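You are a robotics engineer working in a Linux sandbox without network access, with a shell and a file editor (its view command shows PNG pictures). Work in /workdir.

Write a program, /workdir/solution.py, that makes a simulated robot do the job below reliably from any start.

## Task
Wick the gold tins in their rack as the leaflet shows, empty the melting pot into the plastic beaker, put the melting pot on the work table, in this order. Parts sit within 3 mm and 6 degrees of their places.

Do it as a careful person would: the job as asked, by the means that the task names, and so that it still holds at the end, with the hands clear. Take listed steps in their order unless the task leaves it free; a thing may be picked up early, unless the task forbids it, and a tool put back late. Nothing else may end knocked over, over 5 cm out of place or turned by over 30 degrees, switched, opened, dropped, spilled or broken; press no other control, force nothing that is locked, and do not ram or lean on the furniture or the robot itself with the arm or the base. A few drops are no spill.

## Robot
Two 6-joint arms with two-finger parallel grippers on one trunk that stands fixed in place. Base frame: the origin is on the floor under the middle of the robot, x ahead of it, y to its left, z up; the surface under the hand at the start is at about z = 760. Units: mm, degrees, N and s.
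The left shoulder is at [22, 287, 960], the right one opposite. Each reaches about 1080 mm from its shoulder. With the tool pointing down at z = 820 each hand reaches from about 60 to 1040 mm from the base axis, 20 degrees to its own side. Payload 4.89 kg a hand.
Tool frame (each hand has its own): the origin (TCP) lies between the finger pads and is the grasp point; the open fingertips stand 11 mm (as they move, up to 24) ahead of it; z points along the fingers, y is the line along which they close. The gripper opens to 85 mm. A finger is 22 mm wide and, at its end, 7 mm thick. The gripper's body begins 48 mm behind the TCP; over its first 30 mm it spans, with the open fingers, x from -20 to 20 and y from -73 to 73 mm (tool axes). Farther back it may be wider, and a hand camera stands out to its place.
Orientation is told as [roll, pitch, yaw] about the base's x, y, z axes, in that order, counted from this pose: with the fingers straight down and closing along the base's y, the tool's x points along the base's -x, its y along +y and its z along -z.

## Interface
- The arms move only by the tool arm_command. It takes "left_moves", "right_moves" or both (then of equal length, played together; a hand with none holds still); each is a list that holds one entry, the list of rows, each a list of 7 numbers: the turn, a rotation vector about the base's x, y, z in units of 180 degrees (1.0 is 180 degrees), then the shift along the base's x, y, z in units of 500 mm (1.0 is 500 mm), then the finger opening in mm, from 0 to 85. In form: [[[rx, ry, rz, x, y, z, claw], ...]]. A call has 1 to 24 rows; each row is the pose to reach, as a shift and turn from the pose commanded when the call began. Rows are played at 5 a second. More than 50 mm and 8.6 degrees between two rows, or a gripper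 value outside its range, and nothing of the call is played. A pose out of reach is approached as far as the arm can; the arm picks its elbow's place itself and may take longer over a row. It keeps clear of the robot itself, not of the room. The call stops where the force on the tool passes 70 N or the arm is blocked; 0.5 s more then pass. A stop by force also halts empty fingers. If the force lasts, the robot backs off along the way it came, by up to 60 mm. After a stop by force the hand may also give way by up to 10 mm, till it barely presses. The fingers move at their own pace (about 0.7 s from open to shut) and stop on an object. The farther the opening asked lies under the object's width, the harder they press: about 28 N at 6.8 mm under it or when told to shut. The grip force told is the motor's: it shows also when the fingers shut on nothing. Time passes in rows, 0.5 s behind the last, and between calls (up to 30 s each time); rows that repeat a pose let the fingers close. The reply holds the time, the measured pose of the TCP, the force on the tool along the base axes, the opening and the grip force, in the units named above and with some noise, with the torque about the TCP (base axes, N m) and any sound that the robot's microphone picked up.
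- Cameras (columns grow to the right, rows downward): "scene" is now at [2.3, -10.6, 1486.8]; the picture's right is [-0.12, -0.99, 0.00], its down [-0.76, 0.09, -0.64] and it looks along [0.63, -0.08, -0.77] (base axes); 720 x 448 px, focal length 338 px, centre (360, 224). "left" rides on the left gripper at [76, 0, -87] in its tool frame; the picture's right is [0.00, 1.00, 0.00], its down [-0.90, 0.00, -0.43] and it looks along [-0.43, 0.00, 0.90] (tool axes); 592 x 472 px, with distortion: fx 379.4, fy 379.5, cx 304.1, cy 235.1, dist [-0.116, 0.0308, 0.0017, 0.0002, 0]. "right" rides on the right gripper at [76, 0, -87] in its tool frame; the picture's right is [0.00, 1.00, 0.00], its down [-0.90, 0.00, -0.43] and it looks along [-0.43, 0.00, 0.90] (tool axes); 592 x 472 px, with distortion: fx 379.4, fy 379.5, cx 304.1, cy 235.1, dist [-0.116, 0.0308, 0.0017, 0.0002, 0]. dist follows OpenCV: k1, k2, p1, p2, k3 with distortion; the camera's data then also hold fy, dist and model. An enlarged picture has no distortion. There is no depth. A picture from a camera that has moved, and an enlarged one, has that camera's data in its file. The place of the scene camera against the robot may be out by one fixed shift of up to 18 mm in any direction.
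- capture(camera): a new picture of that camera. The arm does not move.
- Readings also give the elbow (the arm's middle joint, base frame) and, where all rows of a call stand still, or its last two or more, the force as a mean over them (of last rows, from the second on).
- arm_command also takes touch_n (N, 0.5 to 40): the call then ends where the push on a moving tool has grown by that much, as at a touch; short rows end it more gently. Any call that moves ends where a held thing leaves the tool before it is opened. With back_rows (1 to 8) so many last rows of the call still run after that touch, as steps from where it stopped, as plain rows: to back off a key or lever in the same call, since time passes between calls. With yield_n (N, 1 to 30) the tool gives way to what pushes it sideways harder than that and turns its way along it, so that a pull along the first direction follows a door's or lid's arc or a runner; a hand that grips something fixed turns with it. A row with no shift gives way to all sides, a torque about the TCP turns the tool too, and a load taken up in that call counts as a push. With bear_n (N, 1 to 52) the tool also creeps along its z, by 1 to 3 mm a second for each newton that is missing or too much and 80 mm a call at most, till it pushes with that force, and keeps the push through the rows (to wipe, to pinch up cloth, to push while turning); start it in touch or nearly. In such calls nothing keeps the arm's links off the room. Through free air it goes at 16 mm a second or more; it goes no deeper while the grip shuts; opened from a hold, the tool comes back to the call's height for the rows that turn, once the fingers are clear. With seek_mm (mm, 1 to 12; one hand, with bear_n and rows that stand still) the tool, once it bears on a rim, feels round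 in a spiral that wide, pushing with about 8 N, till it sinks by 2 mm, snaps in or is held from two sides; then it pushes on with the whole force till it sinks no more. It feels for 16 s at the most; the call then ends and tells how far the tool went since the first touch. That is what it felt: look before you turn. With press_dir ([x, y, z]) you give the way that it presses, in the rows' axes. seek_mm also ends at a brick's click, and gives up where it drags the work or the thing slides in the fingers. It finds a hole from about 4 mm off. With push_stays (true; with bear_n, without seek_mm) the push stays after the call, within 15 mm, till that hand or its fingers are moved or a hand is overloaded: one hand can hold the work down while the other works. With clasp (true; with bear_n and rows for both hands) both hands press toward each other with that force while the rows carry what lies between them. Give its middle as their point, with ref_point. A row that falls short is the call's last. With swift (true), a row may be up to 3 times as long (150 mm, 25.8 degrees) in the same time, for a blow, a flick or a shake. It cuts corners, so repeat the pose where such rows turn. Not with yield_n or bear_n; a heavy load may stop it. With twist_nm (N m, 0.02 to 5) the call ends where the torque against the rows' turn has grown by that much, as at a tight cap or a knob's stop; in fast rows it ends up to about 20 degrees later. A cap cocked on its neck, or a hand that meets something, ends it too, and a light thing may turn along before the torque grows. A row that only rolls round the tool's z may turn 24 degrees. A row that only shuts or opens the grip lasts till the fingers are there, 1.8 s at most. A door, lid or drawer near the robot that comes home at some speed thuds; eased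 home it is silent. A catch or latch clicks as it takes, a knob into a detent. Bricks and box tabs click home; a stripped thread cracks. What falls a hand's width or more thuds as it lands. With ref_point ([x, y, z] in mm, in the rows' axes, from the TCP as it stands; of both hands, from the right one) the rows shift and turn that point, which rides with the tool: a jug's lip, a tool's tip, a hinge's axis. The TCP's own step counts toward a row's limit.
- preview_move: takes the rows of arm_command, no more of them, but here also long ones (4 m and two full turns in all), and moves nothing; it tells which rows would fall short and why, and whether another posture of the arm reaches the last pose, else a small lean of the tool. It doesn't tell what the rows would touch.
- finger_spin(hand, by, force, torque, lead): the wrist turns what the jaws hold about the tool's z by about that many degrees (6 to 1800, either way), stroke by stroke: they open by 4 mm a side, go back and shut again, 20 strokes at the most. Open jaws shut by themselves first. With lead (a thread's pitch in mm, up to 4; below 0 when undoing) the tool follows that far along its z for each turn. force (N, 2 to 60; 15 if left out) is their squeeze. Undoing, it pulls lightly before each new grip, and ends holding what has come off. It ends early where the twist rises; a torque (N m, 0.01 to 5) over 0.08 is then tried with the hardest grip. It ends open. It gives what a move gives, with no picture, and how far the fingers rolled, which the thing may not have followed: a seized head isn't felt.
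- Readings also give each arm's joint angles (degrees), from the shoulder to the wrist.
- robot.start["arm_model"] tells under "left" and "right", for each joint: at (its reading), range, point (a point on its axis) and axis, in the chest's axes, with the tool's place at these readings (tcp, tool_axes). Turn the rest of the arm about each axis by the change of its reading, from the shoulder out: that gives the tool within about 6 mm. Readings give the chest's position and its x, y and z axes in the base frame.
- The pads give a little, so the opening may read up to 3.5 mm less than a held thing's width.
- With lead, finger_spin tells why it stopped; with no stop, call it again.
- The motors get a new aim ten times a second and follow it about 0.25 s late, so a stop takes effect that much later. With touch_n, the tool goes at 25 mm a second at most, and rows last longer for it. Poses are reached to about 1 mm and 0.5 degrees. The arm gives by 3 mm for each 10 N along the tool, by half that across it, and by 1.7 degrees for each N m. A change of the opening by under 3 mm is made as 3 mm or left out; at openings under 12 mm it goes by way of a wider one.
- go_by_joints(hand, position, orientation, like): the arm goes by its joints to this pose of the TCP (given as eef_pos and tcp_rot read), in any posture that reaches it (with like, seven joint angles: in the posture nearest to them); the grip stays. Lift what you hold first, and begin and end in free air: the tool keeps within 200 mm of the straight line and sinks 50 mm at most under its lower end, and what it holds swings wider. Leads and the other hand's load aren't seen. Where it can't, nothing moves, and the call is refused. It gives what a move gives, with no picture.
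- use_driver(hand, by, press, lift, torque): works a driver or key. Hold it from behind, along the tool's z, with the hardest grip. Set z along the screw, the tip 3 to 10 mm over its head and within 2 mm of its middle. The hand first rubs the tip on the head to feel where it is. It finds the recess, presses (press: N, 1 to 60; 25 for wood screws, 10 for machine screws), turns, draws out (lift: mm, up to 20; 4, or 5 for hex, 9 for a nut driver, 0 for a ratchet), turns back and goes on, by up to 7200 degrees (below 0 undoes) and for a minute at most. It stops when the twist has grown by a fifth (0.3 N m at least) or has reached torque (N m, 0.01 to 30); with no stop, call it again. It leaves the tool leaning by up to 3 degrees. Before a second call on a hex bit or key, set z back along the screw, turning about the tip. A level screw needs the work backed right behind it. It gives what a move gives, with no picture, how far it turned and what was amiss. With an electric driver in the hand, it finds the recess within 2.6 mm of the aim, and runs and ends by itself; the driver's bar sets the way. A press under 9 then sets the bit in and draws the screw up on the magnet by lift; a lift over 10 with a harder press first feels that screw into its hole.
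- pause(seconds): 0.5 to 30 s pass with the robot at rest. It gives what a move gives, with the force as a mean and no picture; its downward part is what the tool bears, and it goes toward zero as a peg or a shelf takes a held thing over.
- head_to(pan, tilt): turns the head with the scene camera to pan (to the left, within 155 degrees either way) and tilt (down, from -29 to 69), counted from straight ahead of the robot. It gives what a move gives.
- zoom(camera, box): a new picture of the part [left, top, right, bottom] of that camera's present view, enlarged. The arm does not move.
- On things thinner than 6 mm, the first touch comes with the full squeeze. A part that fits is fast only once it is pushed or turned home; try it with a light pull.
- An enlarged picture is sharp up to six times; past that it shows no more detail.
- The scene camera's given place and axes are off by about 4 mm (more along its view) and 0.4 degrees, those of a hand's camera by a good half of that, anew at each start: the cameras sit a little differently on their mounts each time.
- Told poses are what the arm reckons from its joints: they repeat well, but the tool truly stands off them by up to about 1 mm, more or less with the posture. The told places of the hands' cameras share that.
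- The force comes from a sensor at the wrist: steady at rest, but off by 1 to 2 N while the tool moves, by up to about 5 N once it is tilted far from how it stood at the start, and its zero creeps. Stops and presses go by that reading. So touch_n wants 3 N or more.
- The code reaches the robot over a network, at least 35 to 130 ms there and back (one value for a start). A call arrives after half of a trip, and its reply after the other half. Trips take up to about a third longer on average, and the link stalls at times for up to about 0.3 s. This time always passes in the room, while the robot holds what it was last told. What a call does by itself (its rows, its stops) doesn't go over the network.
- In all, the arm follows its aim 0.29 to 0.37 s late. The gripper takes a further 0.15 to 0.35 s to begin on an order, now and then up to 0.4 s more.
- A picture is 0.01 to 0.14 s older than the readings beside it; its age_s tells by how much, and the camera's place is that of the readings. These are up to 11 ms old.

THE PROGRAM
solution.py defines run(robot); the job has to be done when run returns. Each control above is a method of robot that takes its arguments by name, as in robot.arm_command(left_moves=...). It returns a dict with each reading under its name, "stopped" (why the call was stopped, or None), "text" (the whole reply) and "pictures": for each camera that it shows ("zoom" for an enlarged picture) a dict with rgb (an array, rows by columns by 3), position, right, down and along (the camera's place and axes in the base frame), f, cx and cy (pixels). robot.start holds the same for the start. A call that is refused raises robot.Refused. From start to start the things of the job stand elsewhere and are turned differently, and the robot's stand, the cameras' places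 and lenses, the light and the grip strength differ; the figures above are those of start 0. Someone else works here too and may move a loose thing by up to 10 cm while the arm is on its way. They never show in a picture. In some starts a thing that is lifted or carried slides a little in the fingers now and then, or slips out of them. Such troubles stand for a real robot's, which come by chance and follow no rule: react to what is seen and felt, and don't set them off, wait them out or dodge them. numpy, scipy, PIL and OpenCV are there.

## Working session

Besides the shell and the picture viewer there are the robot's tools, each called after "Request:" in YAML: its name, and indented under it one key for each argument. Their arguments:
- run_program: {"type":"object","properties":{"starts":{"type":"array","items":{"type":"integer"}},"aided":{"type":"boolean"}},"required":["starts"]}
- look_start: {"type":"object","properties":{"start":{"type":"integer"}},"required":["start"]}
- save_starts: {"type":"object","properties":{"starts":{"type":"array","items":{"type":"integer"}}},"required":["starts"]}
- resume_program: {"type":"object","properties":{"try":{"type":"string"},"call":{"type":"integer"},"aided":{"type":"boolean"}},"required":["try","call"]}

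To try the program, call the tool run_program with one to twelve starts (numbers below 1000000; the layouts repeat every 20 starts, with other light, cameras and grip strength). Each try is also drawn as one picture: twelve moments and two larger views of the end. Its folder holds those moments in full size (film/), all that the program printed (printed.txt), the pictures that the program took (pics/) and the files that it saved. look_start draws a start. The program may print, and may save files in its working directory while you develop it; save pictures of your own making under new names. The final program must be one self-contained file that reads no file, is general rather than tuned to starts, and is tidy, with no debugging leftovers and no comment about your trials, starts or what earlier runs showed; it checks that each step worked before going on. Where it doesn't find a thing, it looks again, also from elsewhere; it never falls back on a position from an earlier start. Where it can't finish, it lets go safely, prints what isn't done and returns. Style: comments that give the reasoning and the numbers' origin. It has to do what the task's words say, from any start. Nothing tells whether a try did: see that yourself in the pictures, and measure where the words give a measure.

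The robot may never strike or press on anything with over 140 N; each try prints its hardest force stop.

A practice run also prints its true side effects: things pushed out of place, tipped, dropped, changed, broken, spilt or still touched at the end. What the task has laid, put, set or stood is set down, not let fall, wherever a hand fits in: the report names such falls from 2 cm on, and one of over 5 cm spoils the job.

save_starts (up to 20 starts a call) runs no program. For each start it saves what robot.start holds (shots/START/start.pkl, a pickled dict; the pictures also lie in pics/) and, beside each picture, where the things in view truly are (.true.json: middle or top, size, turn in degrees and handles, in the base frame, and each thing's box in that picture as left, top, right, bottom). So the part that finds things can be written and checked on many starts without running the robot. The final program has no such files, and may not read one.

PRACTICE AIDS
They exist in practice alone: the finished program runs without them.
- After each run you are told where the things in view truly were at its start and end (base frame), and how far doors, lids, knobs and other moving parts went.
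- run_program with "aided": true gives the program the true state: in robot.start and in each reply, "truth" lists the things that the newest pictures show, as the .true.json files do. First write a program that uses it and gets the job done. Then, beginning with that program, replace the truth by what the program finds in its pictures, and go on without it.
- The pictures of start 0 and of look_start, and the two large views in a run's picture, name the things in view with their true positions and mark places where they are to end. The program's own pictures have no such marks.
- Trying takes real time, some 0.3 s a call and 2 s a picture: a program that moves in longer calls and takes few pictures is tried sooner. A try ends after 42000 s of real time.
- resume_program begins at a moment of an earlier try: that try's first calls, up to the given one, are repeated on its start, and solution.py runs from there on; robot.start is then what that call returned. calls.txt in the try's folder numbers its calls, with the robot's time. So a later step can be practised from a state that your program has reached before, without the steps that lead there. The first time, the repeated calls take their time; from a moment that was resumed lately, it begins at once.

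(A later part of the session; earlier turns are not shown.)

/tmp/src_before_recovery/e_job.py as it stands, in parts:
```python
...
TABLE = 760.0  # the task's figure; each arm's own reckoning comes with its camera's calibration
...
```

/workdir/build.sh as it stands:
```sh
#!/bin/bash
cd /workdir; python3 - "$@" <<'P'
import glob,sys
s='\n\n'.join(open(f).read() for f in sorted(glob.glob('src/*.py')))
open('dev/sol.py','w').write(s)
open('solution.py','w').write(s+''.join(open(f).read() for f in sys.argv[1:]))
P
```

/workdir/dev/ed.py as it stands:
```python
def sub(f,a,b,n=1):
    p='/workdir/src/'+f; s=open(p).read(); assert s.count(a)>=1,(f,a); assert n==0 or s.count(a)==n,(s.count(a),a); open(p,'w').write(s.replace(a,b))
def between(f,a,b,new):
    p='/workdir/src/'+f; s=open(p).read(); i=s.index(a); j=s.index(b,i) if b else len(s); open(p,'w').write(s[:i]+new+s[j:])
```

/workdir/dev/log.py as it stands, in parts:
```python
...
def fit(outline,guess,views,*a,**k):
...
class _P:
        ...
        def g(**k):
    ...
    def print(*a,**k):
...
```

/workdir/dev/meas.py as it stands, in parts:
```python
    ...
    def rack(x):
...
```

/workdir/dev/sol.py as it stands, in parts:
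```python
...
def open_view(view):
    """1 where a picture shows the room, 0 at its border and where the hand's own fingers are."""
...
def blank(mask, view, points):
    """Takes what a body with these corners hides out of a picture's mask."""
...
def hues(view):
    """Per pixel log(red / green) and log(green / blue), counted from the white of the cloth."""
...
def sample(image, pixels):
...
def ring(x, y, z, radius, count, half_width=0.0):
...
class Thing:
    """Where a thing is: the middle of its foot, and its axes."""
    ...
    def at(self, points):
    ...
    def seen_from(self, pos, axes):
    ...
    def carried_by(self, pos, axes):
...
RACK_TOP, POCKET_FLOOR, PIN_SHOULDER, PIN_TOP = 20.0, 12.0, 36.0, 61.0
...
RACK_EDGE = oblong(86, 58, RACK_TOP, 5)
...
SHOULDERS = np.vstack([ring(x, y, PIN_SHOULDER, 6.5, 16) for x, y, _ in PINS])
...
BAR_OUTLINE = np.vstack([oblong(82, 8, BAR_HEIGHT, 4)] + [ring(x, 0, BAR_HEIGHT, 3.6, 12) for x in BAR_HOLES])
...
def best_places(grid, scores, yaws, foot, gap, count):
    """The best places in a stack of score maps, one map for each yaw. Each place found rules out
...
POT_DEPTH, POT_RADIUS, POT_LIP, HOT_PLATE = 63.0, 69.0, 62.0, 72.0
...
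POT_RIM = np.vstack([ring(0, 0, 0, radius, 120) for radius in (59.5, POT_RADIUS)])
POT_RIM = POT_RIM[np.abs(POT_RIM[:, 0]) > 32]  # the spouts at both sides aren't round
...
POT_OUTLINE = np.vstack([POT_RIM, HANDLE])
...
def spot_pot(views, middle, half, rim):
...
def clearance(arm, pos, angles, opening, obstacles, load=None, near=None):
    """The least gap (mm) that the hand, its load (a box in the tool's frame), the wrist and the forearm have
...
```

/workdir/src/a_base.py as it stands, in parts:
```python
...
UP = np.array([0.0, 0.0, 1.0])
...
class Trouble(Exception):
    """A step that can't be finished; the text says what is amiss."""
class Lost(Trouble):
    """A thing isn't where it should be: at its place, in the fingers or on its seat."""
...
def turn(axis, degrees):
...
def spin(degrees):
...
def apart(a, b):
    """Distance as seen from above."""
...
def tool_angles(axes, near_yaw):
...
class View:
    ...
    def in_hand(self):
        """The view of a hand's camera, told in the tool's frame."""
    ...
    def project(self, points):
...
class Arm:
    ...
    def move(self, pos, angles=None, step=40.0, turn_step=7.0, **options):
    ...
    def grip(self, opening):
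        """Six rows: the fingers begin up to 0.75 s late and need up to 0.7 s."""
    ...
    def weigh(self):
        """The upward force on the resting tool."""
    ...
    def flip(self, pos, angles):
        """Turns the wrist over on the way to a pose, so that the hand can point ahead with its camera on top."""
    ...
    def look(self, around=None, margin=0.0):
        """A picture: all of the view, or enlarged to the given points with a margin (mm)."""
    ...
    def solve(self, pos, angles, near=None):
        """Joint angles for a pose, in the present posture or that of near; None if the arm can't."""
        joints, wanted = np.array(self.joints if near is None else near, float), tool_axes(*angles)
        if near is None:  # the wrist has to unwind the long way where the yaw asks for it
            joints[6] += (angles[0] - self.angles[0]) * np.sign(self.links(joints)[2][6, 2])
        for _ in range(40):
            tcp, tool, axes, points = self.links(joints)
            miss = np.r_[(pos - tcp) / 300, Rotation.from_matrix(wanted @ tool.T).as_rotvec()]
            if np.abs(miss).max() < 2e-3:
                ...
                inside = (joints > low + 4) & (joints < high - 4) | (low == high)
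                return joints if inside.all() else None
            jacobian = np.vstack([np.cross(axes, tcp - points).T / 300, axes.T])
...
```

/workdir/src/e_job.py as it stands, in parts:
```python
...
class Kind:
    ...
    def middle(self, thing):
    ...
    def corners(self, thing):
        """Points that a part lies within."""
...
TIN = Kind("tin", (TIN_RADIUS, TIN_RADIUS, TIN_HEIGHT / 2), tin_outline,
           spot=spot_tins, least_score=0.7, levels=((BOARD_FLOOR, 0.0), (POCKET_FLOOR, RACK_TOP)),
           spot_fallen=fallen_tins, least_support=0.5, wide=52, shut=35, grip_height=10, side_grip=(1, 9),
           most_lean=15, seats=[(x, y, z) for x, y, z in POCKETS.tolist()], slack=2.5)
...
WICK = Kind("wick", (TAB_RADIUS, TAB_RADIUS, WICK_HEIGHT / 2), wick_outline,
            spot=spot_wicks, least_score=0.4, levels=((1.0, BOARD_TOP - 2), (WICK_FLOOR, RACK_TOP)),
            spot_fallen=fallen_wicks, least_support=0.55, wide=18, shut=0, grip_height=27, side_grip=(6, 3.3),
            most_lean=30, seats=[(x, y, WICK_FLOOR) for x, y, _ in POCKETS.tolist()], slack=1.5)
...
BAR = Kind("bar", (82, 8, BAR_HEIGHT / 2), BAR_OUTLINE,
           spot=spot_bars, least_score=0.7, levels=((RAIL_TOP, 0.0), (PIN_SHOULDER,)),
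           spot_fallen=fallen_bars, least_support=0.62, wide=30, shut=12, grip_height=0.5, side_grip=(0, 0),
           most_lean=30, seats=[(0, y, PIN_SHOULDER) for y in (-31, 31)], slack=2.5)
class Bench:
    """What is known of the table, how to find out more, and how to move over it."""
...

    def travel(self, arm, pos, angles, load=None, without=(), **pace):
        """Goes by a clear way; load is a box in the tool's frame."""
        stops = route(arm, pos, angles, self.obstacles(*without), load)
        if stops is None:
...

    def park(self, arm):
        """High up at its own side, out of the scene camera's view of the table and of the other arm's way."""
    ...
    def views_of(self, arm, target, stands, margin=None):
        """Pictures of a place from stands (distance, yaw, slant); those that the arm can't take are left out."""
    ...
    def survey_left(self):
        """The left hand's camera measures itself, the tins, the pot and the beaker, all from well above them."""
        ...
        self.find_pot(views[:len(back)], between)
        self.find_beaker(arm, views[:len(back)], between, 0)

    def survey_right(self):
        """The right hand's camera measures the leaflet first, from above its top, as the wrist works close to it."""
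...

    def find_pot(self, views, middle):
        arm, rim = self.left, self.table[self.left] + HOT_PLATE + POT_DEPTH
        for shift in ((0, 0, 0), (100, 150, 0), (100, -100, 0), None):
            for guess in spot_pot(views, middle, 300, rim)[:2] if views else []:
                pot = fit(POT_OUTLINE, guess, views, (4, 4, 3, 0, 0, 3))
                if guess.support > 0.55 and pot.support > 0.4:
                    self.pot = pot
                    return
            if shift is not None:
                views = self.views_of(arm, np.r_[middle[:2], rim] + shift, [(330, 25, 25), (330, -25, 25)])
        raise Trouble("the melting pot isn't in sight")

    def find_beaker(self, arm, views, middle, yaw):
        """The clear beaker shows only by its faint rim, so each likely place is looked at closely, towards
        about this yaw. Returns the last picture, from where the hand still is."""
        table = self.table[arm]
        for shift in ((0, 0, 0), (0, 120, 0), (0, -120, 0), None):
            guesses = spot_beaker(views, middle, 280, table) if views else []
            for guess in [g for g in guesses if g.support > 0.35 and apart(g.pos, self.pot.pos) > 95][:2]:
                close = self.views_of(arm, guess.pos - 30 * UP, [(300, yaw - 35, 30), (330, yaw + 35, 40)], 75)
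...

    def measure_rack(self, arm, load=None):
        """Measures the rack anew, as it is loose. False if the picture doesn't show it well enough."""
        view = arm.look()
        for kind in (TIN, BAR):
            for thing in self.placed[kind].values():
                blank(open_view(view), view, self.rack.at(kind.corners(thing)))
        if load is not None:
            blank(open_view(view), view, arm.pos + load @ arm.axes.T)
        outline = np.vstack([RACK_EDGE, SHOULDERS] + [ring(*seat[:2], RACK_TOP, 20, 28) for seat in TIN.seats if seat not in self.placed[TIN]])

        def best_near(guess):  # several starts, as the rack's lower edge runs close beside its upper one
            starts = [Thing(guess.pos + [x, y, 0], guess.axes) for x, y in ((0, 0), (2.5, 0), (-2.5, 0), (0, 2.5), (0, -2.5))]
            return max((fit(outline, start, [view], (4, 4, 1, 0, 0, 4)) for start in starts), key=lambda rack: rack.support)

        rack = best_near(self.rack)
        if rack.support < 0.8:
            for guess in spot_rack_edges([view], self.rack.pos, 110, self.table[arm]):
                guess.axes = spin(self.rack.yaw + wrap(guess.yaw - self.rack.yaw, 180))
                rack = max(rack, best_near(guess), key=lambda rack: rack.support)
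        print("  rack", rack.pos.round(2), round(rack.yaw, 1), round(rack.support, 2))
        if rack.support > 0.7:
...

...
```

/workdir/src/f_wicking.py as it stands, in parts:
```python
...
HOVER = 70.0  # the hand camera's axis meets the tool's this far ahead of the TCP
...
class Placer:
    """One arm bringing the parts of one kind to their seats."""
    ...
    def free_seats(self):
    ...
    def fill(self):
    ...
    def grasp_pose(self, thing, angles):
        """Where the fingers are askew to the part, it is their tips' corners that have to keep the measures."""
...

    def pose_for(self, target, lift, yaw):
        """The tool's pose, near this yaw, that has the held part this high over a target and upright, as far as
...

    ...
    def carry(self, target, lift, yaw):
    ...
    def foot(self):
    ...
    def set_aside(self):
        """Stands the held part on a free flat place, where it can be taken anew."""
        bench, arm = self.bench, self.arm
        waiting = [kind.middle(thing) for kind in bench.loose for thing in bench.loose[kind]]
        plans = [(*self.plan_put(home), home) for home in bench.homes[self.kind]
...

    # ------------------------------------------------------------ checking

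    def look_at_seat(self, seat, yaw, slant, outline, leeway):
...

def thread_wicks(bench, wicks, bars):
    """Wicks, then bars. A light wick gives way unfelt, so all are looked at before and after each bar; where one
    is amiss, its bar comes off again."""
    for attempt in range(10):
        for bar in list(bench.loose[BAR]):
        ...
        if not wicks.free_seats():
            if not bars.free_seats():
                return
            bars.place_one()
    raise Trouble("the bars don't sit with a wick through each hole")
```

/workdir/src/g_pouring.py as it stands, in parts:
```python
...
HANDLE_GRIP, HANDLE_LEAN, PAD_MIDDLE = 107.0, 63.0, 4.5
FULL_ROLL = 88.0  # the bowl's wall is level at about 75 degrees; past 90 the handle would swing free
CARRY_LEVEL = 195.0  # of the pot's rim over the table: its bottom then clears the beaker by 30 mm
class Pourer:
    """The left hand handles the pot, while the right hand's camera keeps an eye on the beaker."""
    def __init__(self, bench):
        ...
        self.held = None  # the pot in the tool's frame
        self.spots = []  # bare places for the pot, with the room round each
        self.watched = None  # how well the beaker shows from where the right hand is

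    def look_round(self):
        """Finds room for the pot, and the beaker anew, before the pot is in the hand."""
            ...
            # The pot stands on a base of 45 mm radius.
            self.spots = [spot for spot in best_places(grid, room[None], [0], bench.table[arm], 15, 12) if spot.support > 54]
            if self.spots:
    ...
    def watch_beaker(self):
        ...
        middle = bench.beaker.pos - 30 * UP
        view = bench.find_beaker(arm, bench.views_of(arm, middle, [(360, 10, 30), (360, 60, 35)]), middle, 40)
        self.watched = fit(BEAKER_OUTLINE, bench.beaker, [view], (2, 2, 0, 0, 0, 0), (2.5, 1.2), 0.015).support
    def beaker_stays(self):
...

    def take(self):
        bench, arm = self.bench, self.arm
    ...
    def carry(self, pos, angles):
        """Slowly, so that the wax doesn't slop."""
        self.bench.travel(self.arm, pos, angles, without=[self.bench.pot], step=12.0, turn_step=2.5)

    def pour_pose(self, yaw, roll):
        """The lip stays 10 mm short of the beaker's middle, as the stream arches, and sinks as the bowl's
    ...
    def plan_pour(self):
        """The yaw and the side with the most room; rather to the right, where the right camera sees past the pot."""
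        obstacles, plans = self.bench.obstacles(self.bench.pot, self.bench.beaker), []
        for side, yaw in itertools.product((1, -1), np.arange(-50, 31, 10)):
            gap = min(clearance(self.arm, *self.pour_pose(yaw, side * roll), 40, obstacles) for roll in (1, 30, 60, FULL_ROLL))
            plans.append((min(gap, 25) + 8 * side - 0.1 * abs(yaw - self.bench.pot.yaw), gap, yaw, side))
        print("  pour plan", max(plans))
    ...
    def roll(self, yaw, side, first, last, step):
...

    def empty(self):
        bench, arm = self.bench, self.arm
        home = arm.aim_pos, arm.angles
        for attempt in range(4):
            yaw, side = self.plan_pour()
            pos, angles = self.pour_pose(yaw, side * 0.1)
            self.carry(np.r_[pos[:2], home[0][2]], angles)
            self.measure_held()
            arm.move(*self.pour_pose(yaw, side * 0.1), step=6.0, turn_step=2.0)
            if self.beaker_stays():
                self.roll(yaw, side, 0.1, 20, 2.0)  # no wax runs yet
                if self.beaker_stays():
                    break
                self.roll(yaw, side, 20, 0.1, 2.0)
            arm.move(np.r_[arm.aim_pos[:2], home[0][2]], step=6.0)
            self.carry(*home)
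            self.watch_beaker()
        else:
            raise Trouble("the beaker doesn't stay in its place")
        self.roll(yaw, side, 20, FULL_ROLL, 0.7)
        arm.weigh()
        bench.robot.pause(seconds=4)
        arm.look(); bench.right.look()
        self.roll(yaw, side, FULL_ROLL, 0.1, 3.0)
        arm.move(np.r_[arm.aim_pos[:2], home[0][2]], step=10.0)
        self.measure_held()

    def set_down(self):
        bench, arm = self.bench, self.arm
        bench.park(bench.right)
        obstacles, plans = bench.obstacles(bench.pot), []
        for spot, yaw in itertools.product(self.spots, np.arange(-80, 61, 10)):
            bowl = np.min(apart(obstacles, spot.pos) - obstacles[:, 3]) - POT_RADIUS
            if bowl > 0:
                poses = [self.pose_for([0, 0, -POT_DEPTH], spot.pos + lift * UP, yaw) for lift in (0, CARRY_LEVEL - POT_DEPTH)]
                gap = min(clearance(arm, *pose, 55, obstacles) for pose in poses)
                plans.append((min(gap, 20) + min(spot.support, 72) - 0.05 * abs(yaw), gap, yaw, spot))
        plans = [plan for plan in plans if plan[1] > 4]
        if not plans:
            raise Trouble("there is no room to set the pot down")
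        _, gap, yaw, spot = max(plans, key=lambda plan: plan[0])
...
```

View /workdir/pics/m.png

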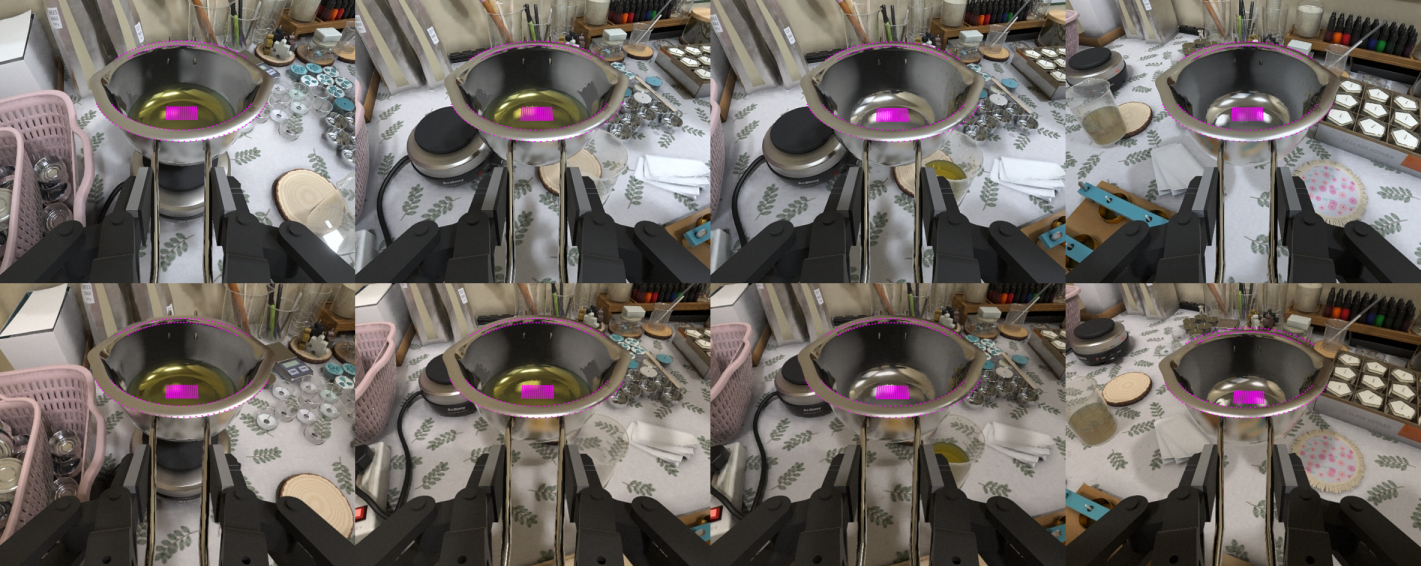

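```bash
cd /workdir/dev && python3 - <<'E'
from ed import *
sub('a_base.py','''                return joints if inside.all() else None''','''                return joints if inside.all() and abs(joints[3]) > 30 else None  # a stretched elbow follows badly''')
between('e_job.py','''        view = arm.look()
        for kind in (TIN, BAR):''','''        rack = best_near(self.rack)''','''        view = arm.look()
        if load is not None:
            blank(open_view(view), view, arm.pos + load @ arm.axes.T)
        edges = np.vstack([RACK_EDGE, SHOULDERS] + [ring(*seat[:2], RACK_TOP, 20, 28) for seat in TIN.seats if seat not in self.placed[TIN]])
        # The bars hide much of the rack, so their own edges have to stand in.
        bars = [np.c_[bar.at(BAR_OUTLINE[:, :3]), BAR_OUTLINE[:, 3:]] for bar in self.placed[BAR].values()]

        def best_near(guess):
            bare = np.ones_like(open_view(view))
            for kind in (TIN, BAR):
                for thing in self.placed[kind].values():
                    blank(bare, view, guess.at(kind.corners(thing)))
            outline = np.vstack([edges[sample(bare, view.project(guess.at(edges[:, :3]))[None])[0] > 0.99]] + bars)
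            # Several starts, as the rack's lower edge runs close beside its upper one.
            starts = [Thing(guess.pos + [x, y, 0], guess.axes) for x, y in ((0, 0), (2.5, 0), (-2.5, 0), (0, 2.5), (0, -2.5))]
            return max((fit(outline, start, [view], (4, 4, 1, 0, 0, 4)) for start in starts), key=lambda rack: rack.support)

''')
between('e_job.py','    def find_pot(self','    def find_beaker','''    def find_pot(self, views, middle):
        """It stands on the hot plate, unless it has slipped from the hand."""
        arm = self.left
        rims = self.table[arm] + POT_DEPTH + np.array([HOT_PLATE, 0])
        for shift in ((0, 0, 0), (100, 150, 0), (100, -100, 0), None):
            for rim in rims if views else []:
                for guess in spot_pot(views, middle, 300, rim)[:2]:
                    pot = fit(POT_OUTLINE, guess, views, (4, 4, 0, 0, 0, 3))
                    if guess.support > 0.55 and pot.support > 0.4:
                        self.pot = pot
                        return
            if shift is not None:
                views = self.views_of(arm, np.r_[middle[:2], rims[0]] + shift, [(330, 25, 25), (330, -25, 25)])
        raise Trouble("the melting pot isn't in sight")

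''')
sub('f_wicking.py','''    # ------------------------------------------------------------ checking
''','''    def give_up(self):
        """Sets the held part aside or, failing that, straight down on whatever is under it."""
        with contextlib.suppress(Trouble):
            return self.set_aside()
        self.arm.move(self.arm.aim_pos - (self.foot()[2] - TABLE + 5) * UP, step=3.0, touch_n=3.0)
        self.let_go()

    # ------------------------------------------------------------ checking
''')
sub('f_wicking.py','''def thread_wicks(bench, wicks, bars):
    """Wicks, then bars. A light wick gives way unfelt, so all are looked at before and after each bar; where one
    is amiss, its bar comes off again."""
''','''def seat_tins(bench, tins):
    bench.survey_left()
    tins.fill()
    bench.park(bench.left)


def thread_wicks(bench, wicks, bars):
    """Wicks, then bars. A light wick gives way unfelt, so all are looked at before and after each bar; where one
    is amiss, its bar comes off again."""
    bench.survey_right()
''')
sub('f_wicking.py','''            if not bars.free_seats():
                return
''','''            if not bars.free_seats():
                return bench.park(bench.right)
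''')

sub('g_pouring.py','''        self.spots = []  # bare''','''        self.origin = None  # where it stood
        self.spots = []  # bare''')
between('g_pouring.py','    def look_round(self):','        bench, arm = self.bench, self.arm\n        middle','''    def pour(self):
        self.look_round()
        self.persist(self.empty)

    def put_away(self):
        self.persist(self.set_down)

    def persist(self, step):
        """Does a step with the pot in the hand, taking the pot anew if it slips or doesn't sit well."""
        bench, arm = self.bench, self.arm
        for attempt in range(3):
            try:
                if self.held is None:
                    self.take()
                return step()
            except Lost as lost:
                print("  lost", lost)
                if self.held is not None and self.holds():
                    self.give_up()
                place = bench.pot.pos if self.held is None else self.held.carried_by(arm.pos, arm.axes).pos
                self.held, arm.claw = None, 55.0
                arm.move(arm.pos + HOVER * UP, step=10.0)
                bench.find_pot([], place)
        raise Trouble("the melting pot doesn't stay in the fingers")

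    def look_round(self):
        """Finds room for the pot, and the beaker anew, before the pot is in the hand."""
''')
sub('g_pouring.py','''best_places(grid, room[None], [0], bench.table[arm], 15, 12)''','''best_places(grid, room[None], [0], bench.table[arm], 15, 25)''')
between('g_pouring.py','    def take(self):','    def pose_for','''    def holds(self):
        return 28 < self.arm.opening < 40  # across both wires

    def take(self):
        bench, arm = self.bench, self.arm
        if not arm.flipped:
            arm.flip(arm.pos, (180, 50, 0))
        for attempt in range(4):
            arm.claw = 55.0
            pos, angles = self.grasp_pose(bench.pot)
            bench.travel(arm, pos + HOVER * UP, angles)
            pot = fit(POT_OUTLINE, bench.pot, [arm.look()], (3, 3, 0, 0, 0, 2), (5, 2.5, 1.2))
            if pot.support > 0.45:
                pos, angles = self.grasp_pose(pot)
                bench.pot = pot
                if not (arm.move(pos + 25 * UP, angles, step=10.0, touch_n=8.0) or arm.move(pos, step=4.0, touch_n=3.0)):
                    arm.grip(0)
                    print("  pot grip", arm.opening, arm.squeeze, arm.pos - pos, pot.support)
                    if self.holds():
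                        self.held, self.origin, bench.pot = pot.seen_from(arm.pos, arm.axes), pot, None
                        arm.move(pos + 12 * UP, step=2.0)
                        arm.move(pos + (bench.table[arm] + CARRY_LEVEL - pot.pos[2]) * UP, step=6.0)
                        return self.measure_held()
                    arm.grip(55)
                arm.move(pos + HOVER * UP, step=10.0)
            bench.find_pot([], bench.pot.pos)
        raise Trouble("the melting pot can't be gripped")

    def measure_held(self):
        """The pot sags in the fingers by a few degrees, and may slide. Returns the picture, in the tool's frame."""
        view = self.arm.look().in_hand()
        pads, best = np.array([0, 0, PAD_MIDDLE]), Thing(self.held.pos)
        for slide, sag in itertools.product((0, 6, 12), (0, 3, -3, 6, 9, 12, 16, 20)):
            swing = turn([0, 1, 0], -sag)
            guess = Thing(pads + swing @ (self.held.at([slide, 0, 0]) - pads), swing @ self.held.axes)
            best = max(best, fit(POT_RIM, guess, [view], (3, 1, 3, 1, 3, 0), (4, 2, 1.2)), key=lambda pot: pot.support)
            if best.support > 0.78:
                break
        print("  pot held", best.pos.round(1), tool_angles(best.axes.T, 180).round(1), best.support, self.arm.opening)
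        if best.support < 0.48 or not self.holds():
            raise Lost("the melting pot isn't in the hand as it should be")
        self.held = best
        return view

    def wax_left(self):
        """Whether the far half of the bowl's floor is yellow: log(green / blue) is 0.6 under wax, 0.1 for bare steel."""
        view = self.measure_held()
        floor = self.held.at([(x, y, 4 - POT_DEPTH) for x in range(14, 35, 2) for y in range(-16, 17, 2)])
        return np.median(sample(hues(view), view.project(floor)[None])[..., 1]) > 0.35

''')
sub('g_pouring.py','''pos, angles, without=[self.bench.pot], step=12.0''','''pos, angles, step=12.0''')
sub('g_pouring.py','''self.bench.obstacles(self.bench.pot, self.bench.beaker), []''','''self.bench.obstacles(self.bench.beaker), []''')
sub('g_pouring.py','''abs(yaw - self.bench.pot.yaw)''','''abs(yaw - self.origin.yaw)''')
sub('e_job.py','''load=None, without=(), **pace):''','''load=None, **pace):''')
sub('e_job.py','''self.obstacles(*without), load)''','''self.obstacles(), load)''')
sub('e_job.py','''if g.support > 0.35 and apart(g.pos, self.pot.pos) > 95][:2]:''','''if g.support > 0.35 and apart(g.pos, pot.pos) > 95][:2]:''')
sub('e_job.py','''def find_beaker(self, arm, views, middle, yaw):''','''def find_beaker(self, arm, views, middle, yaw, pot):''')
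sub('e_job.py','''        """The clear beaker shows only by its faint rim, so each likely place is looked at closely, towards
        about this yaw. Returns the last picture, from where the hand still is."""''','''        """The clear beaker shows only by its faint rim, so each likely place, other than the pot's, is looked at
        closely, towards about this yaw. Returns the last picture, from where the hand still is."""''')
sub('e_job.py','''views[:len(back)], between, 0)''','''views[:len(back)], between, 0, self.pot)''')
sub('g_pouring.py','''(360, 60, 35)]), middle, 40)''','''(360, 60, 35)]), middle, 40,
                                 bench.pot or self.origin)''')
between('g_pouring.py','    def empty(self):',None,'''    def empty(self):
        bench, arm = self.bench, self.arm
        aside = arm.aim_pos, arm.angles
        for attempt in range(5):
            yaw, side = self.plan_pour()
            pos, angles = self.pour_pose(yaw, side * 0.1)
            self.carry(np.r_[pos[:2], aside[0][2]], angles)
            self.measure_held()
            # The beaker may be moved meanwhile, so it is looked at until just before the wax runs, at about 40 degrees.
            there = self.beaker_stays() and not arm.move(*self.pour_pose(yaw, side * 0.1), step=6.0, turn_step=2.0)
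            if there:
                self.roll(yaw, side, 0.1, 20, 2.0)
                there = self.beaker_stays()
                if there:
                    self.roll(yaw, side, 20, FULL_ROLL, 0.7)
                    bench.robot.pause(seconds=5)  # for the last drops
                self.roll(yaw, side, FULL_ROLL if there else 20, 0.1, 3.0 if there else 2.0)
            arm.move(np.r_[arm.aim_pos[:2], aside[0][2]], step=8.0)
            if not there:
                self.carry(*aside)
                self.watch_beaker()
            elif not self.wax_left():
                return
        raise Trouble("the wax couldn't be got into the beaker")

    def set_down(self):
        bench, arm = self.bench, self.arm
        bench.park(bench.right)
        obstacles, plans, taken = bench.obstacles(), [], []
        for spot, yaw in itertools.product(self.spots, np.arange(-80, 61, 10)):
            if np.min(apart(obstacles, spot.pos) - obstacles[:, 3]) > POT_RADIUS:
                poses = [self.pose_for([0, 0, -POT_DEPTH], spot.pos + lift * UP, yaw) for lift in (0, CARRY_LEVEL - POT_DEPTH)]
                gap = min(clearance(arm, *pose, 55, obstacles) for pose in poses)
                if gap > 4:
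                    plans.append((min(gap, 20) + min(spot.support, 72) - 0.05 * abs(yaw), Thing(spot.pos + POT_DEPTH * UP, spin(yaw))))
        for score, place in sorted(plans, key=lambda plan: -plan[0]):
            if all(apart(place.pos, other.pos) > 25 for other in taken):
                with contextlib.suppress(NoWay):
                    print("  set plan", score, place.pos, place.yaw)
                    self.carry_over(place)
                    self.measure_held()
                    if self.lower(place):
                        break
                    taken.append(place)
                    arm.move(*self.pose_over(place), step=8.0)
        else:
            raise Trouble("there is no room to set the pot down")
        self.let_go(place)
        bench.pot = fit(POT_OUTLINE, place, [arm.look()], (5, 5, 1, 3, 3, 3), (5, 2.5, 1.2))
        print("  pot stands", bench.pot.support, bench.pot.tilt)
        if bench.pot.support < 0.4 or bench.pot.tilt > 4:
            raise Trouble("the melting pot doesn't seem to stand flat on the table")

    def pose_over(self, place):
        return self.pose_for([0, 0, 0], np.r_[place.pos[:2], self.bench.table[self.arm] + CARRY_LEVEL], place.yaw)

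    def carry_over(self, place):
        self.carry(*self.pose_over(place))

    def lower(self, place):
        """Lowers the pot until something bears its weight (2.5 N when empty). False if that is too high up."""
        arm, base = self.arm, place.at(-POT_DEPTH * UP)
        if arm.move(*self.pose_for([0, 0, -POT_DEPTH], base + 14 * UP, place.yaw), step=10.0, touch_n=8.0):
            return False
        hanging = arm.weigh()
        for lift in (5, 0, -3, -6, -9, -12):
            touched = arm.move(*self.pose_for([0, 0, -POT_DEPTH], base + lift * UP, place.yaw), step=1.5, touch_n=3.0)
            w = arm.weigh()
            print("  lower", lift, touched, w - hanging, arm.pos)
            if touched or w > hanging + 1.2:
                break
        return lift <= 0

    def let_go(self, place):
        self.arm.grip(55)
        self.held, self.bench.pot = None, place
        self.arm.move(self.arm.pos + HOVER * UP, step=8.0)

    def give_up(self):
        """Levels the pot and stands it back where it was."""
        arm = self.arm
        arm.move(arm.aim_pos + 2 * abs(arm.angles[2]) * UP, arm.angles * [1, 1, 0], step=6.0, turn_step=2.5)
        self.carry_over(self.origin)
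        self.lower(self.origin)
        self.let_go(self.origin)


# ---------------------------------------------------------------- the whole job

def run(robot):
    bench = Bench(robot)
    tins, wicks, bars = Placer(bench, bench.left, TIN), Placer(bench, bench.right, WICK), Placer(bench, bench.right, BAR)
    pourer = Pourer(bench)
    steps = [("seating the tins", lambda: seat_tins(bench, tins)),
             ("standing the wicks and laying the bars", lambda: thread_wicks(bench, wicks, bars)),
             ("emptying the melting pot", pourer.pour),
             ("putting the melting pot on the table", pourer.put_away)]
    for number, (_, step) in enumerate(steps):
        try:
            step()
        except (Trouble, robot.Refused) as trouble:
            print(f"Stopped, as {trouble}. Not done: {', '.join(name for name, _ in steps[number:])}.")
            break
    else:
        print("The tins are wicked, the wax is in the beaker and the melting pot stands on the table.")
    for arm in (bench.right, bench.left):
        try:
            for hand in (tins, wicks, bars, pourer):
                if hand.arm is arm and hand.held is not None:
                    hand.give_up()
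            bench.park(arm)
        except (Trouble, robot.Refused) as trouble:
            print(f"The {arm.name} hand couldn't be cleared away, as {trouble}.")
''')
E
cd ..; ./build.sh dev/log.py; python3 -c "import solution"; grep -h "lower" runs/026*/dev.txt | grep -v put | cut -c1-150 | head -30; grep -h "find_pot" runs/026*/dev.txt | cut -c1-150
```

```text
   call 324   lower 0 None 0.7999999999999998 [ 618.  -117.8  821.4]
   call 326   lower 3 None 3.1999999999999997 [ 617.9 -117.6  819.3]
   call 334   lower 0 None -1.0999999999999999 [ 516.6 -264.5  819.2]
   call 336   lower 3 None 1.8000000000000003 [ 516.5 -264.4  816. ]
   call 347   lower 0 None 0.0 [497.9 -66.9 822.6]
   call 349   lower 3 None 2.4 [496.8 -67.7 820.3]
   call 359   lower 0 None 0.0 [ 540.8 -110.7  822.5]
   call 361   lower 3 stopped in row 4 (left hand): the force on the tool changed by as much as was asked; the commanded pose now lies on the row's li
   call 324   lower 0 None 0.3 [ 593.5 -186.6  820. ]
   call 326   lower 3 stopped in row 4 (left hand): the force on the tool changed by as much as was asked; the commanded pose now lies on the row's li
   call 343   lower 0 None -0.30000000000000004 [ 536.7 -160.2  821.8]
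   call 345   lower 3 None 0.7999999999999998 [ 536.9 -160.3  819.4]
   call 347   lower 6 stopped in row 3 (left hand): the force on the tool changed by as much as was asked; the commanded pose now lies on the row's li
   call 325   lower 0 None 1.6 [ 546.2 -261.4  820.1]
25 t47 find_pot POT_OUTLINE [804.56 201.3  895.68] d [ 0.68 -0.29  0.8 ] rot [0.  0.  0.2] s0.62
29 t48 find_pot POT_OUTLINE [868.45 208.08 896.22] d [-1.61 -0.73  1.52] rot [ 0.   0.  -0.7] s0.66
29 t48 find_pot POT_OUTLINE [765.62 304.23 895.74] d [0.78 0.01 0.32] rot [0.  0.  0.6] s0.63
23 t47 find_pot POT_OUTLINE [834.16 414.03 895.95] d [-0.96 -0.94  0.52] rot [ 0.   0.  -0.4] s0.62
25 t48 find_pot POT_OUTLINE [828.39 365.81 895.34] d [-0.08 -0.04  0.65] rot [ 0.   0.  -0.3] s0.63
23 t49 find_pot POT_OUTLINE [921.66 309.93 894.55] d [ 1.01 -0.94  0.01] rot [0. 0. 0.] s0.65
41 t47 find_pot POT_OUTLINE [863.69 351.97 896.47] d [-1.   -1.72  0.95] rot [ 0.   0.  -0.8] s0.66
29 t49 find_pot POT_OUTLINE [886.33 210.09 894.4 ] d [ 1.18  1.22 -0.12] rot [0.  0.  0.9] s0.60
```

```bash
cd /workdir/dev && python3 - <<'E'
from ed import *
sub('g_pouring.py','w > hanging + 1.2','w > hanging + 1.5')
E
cd ..; ./build.sh dev/log.py
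```

```text
(no output)
```

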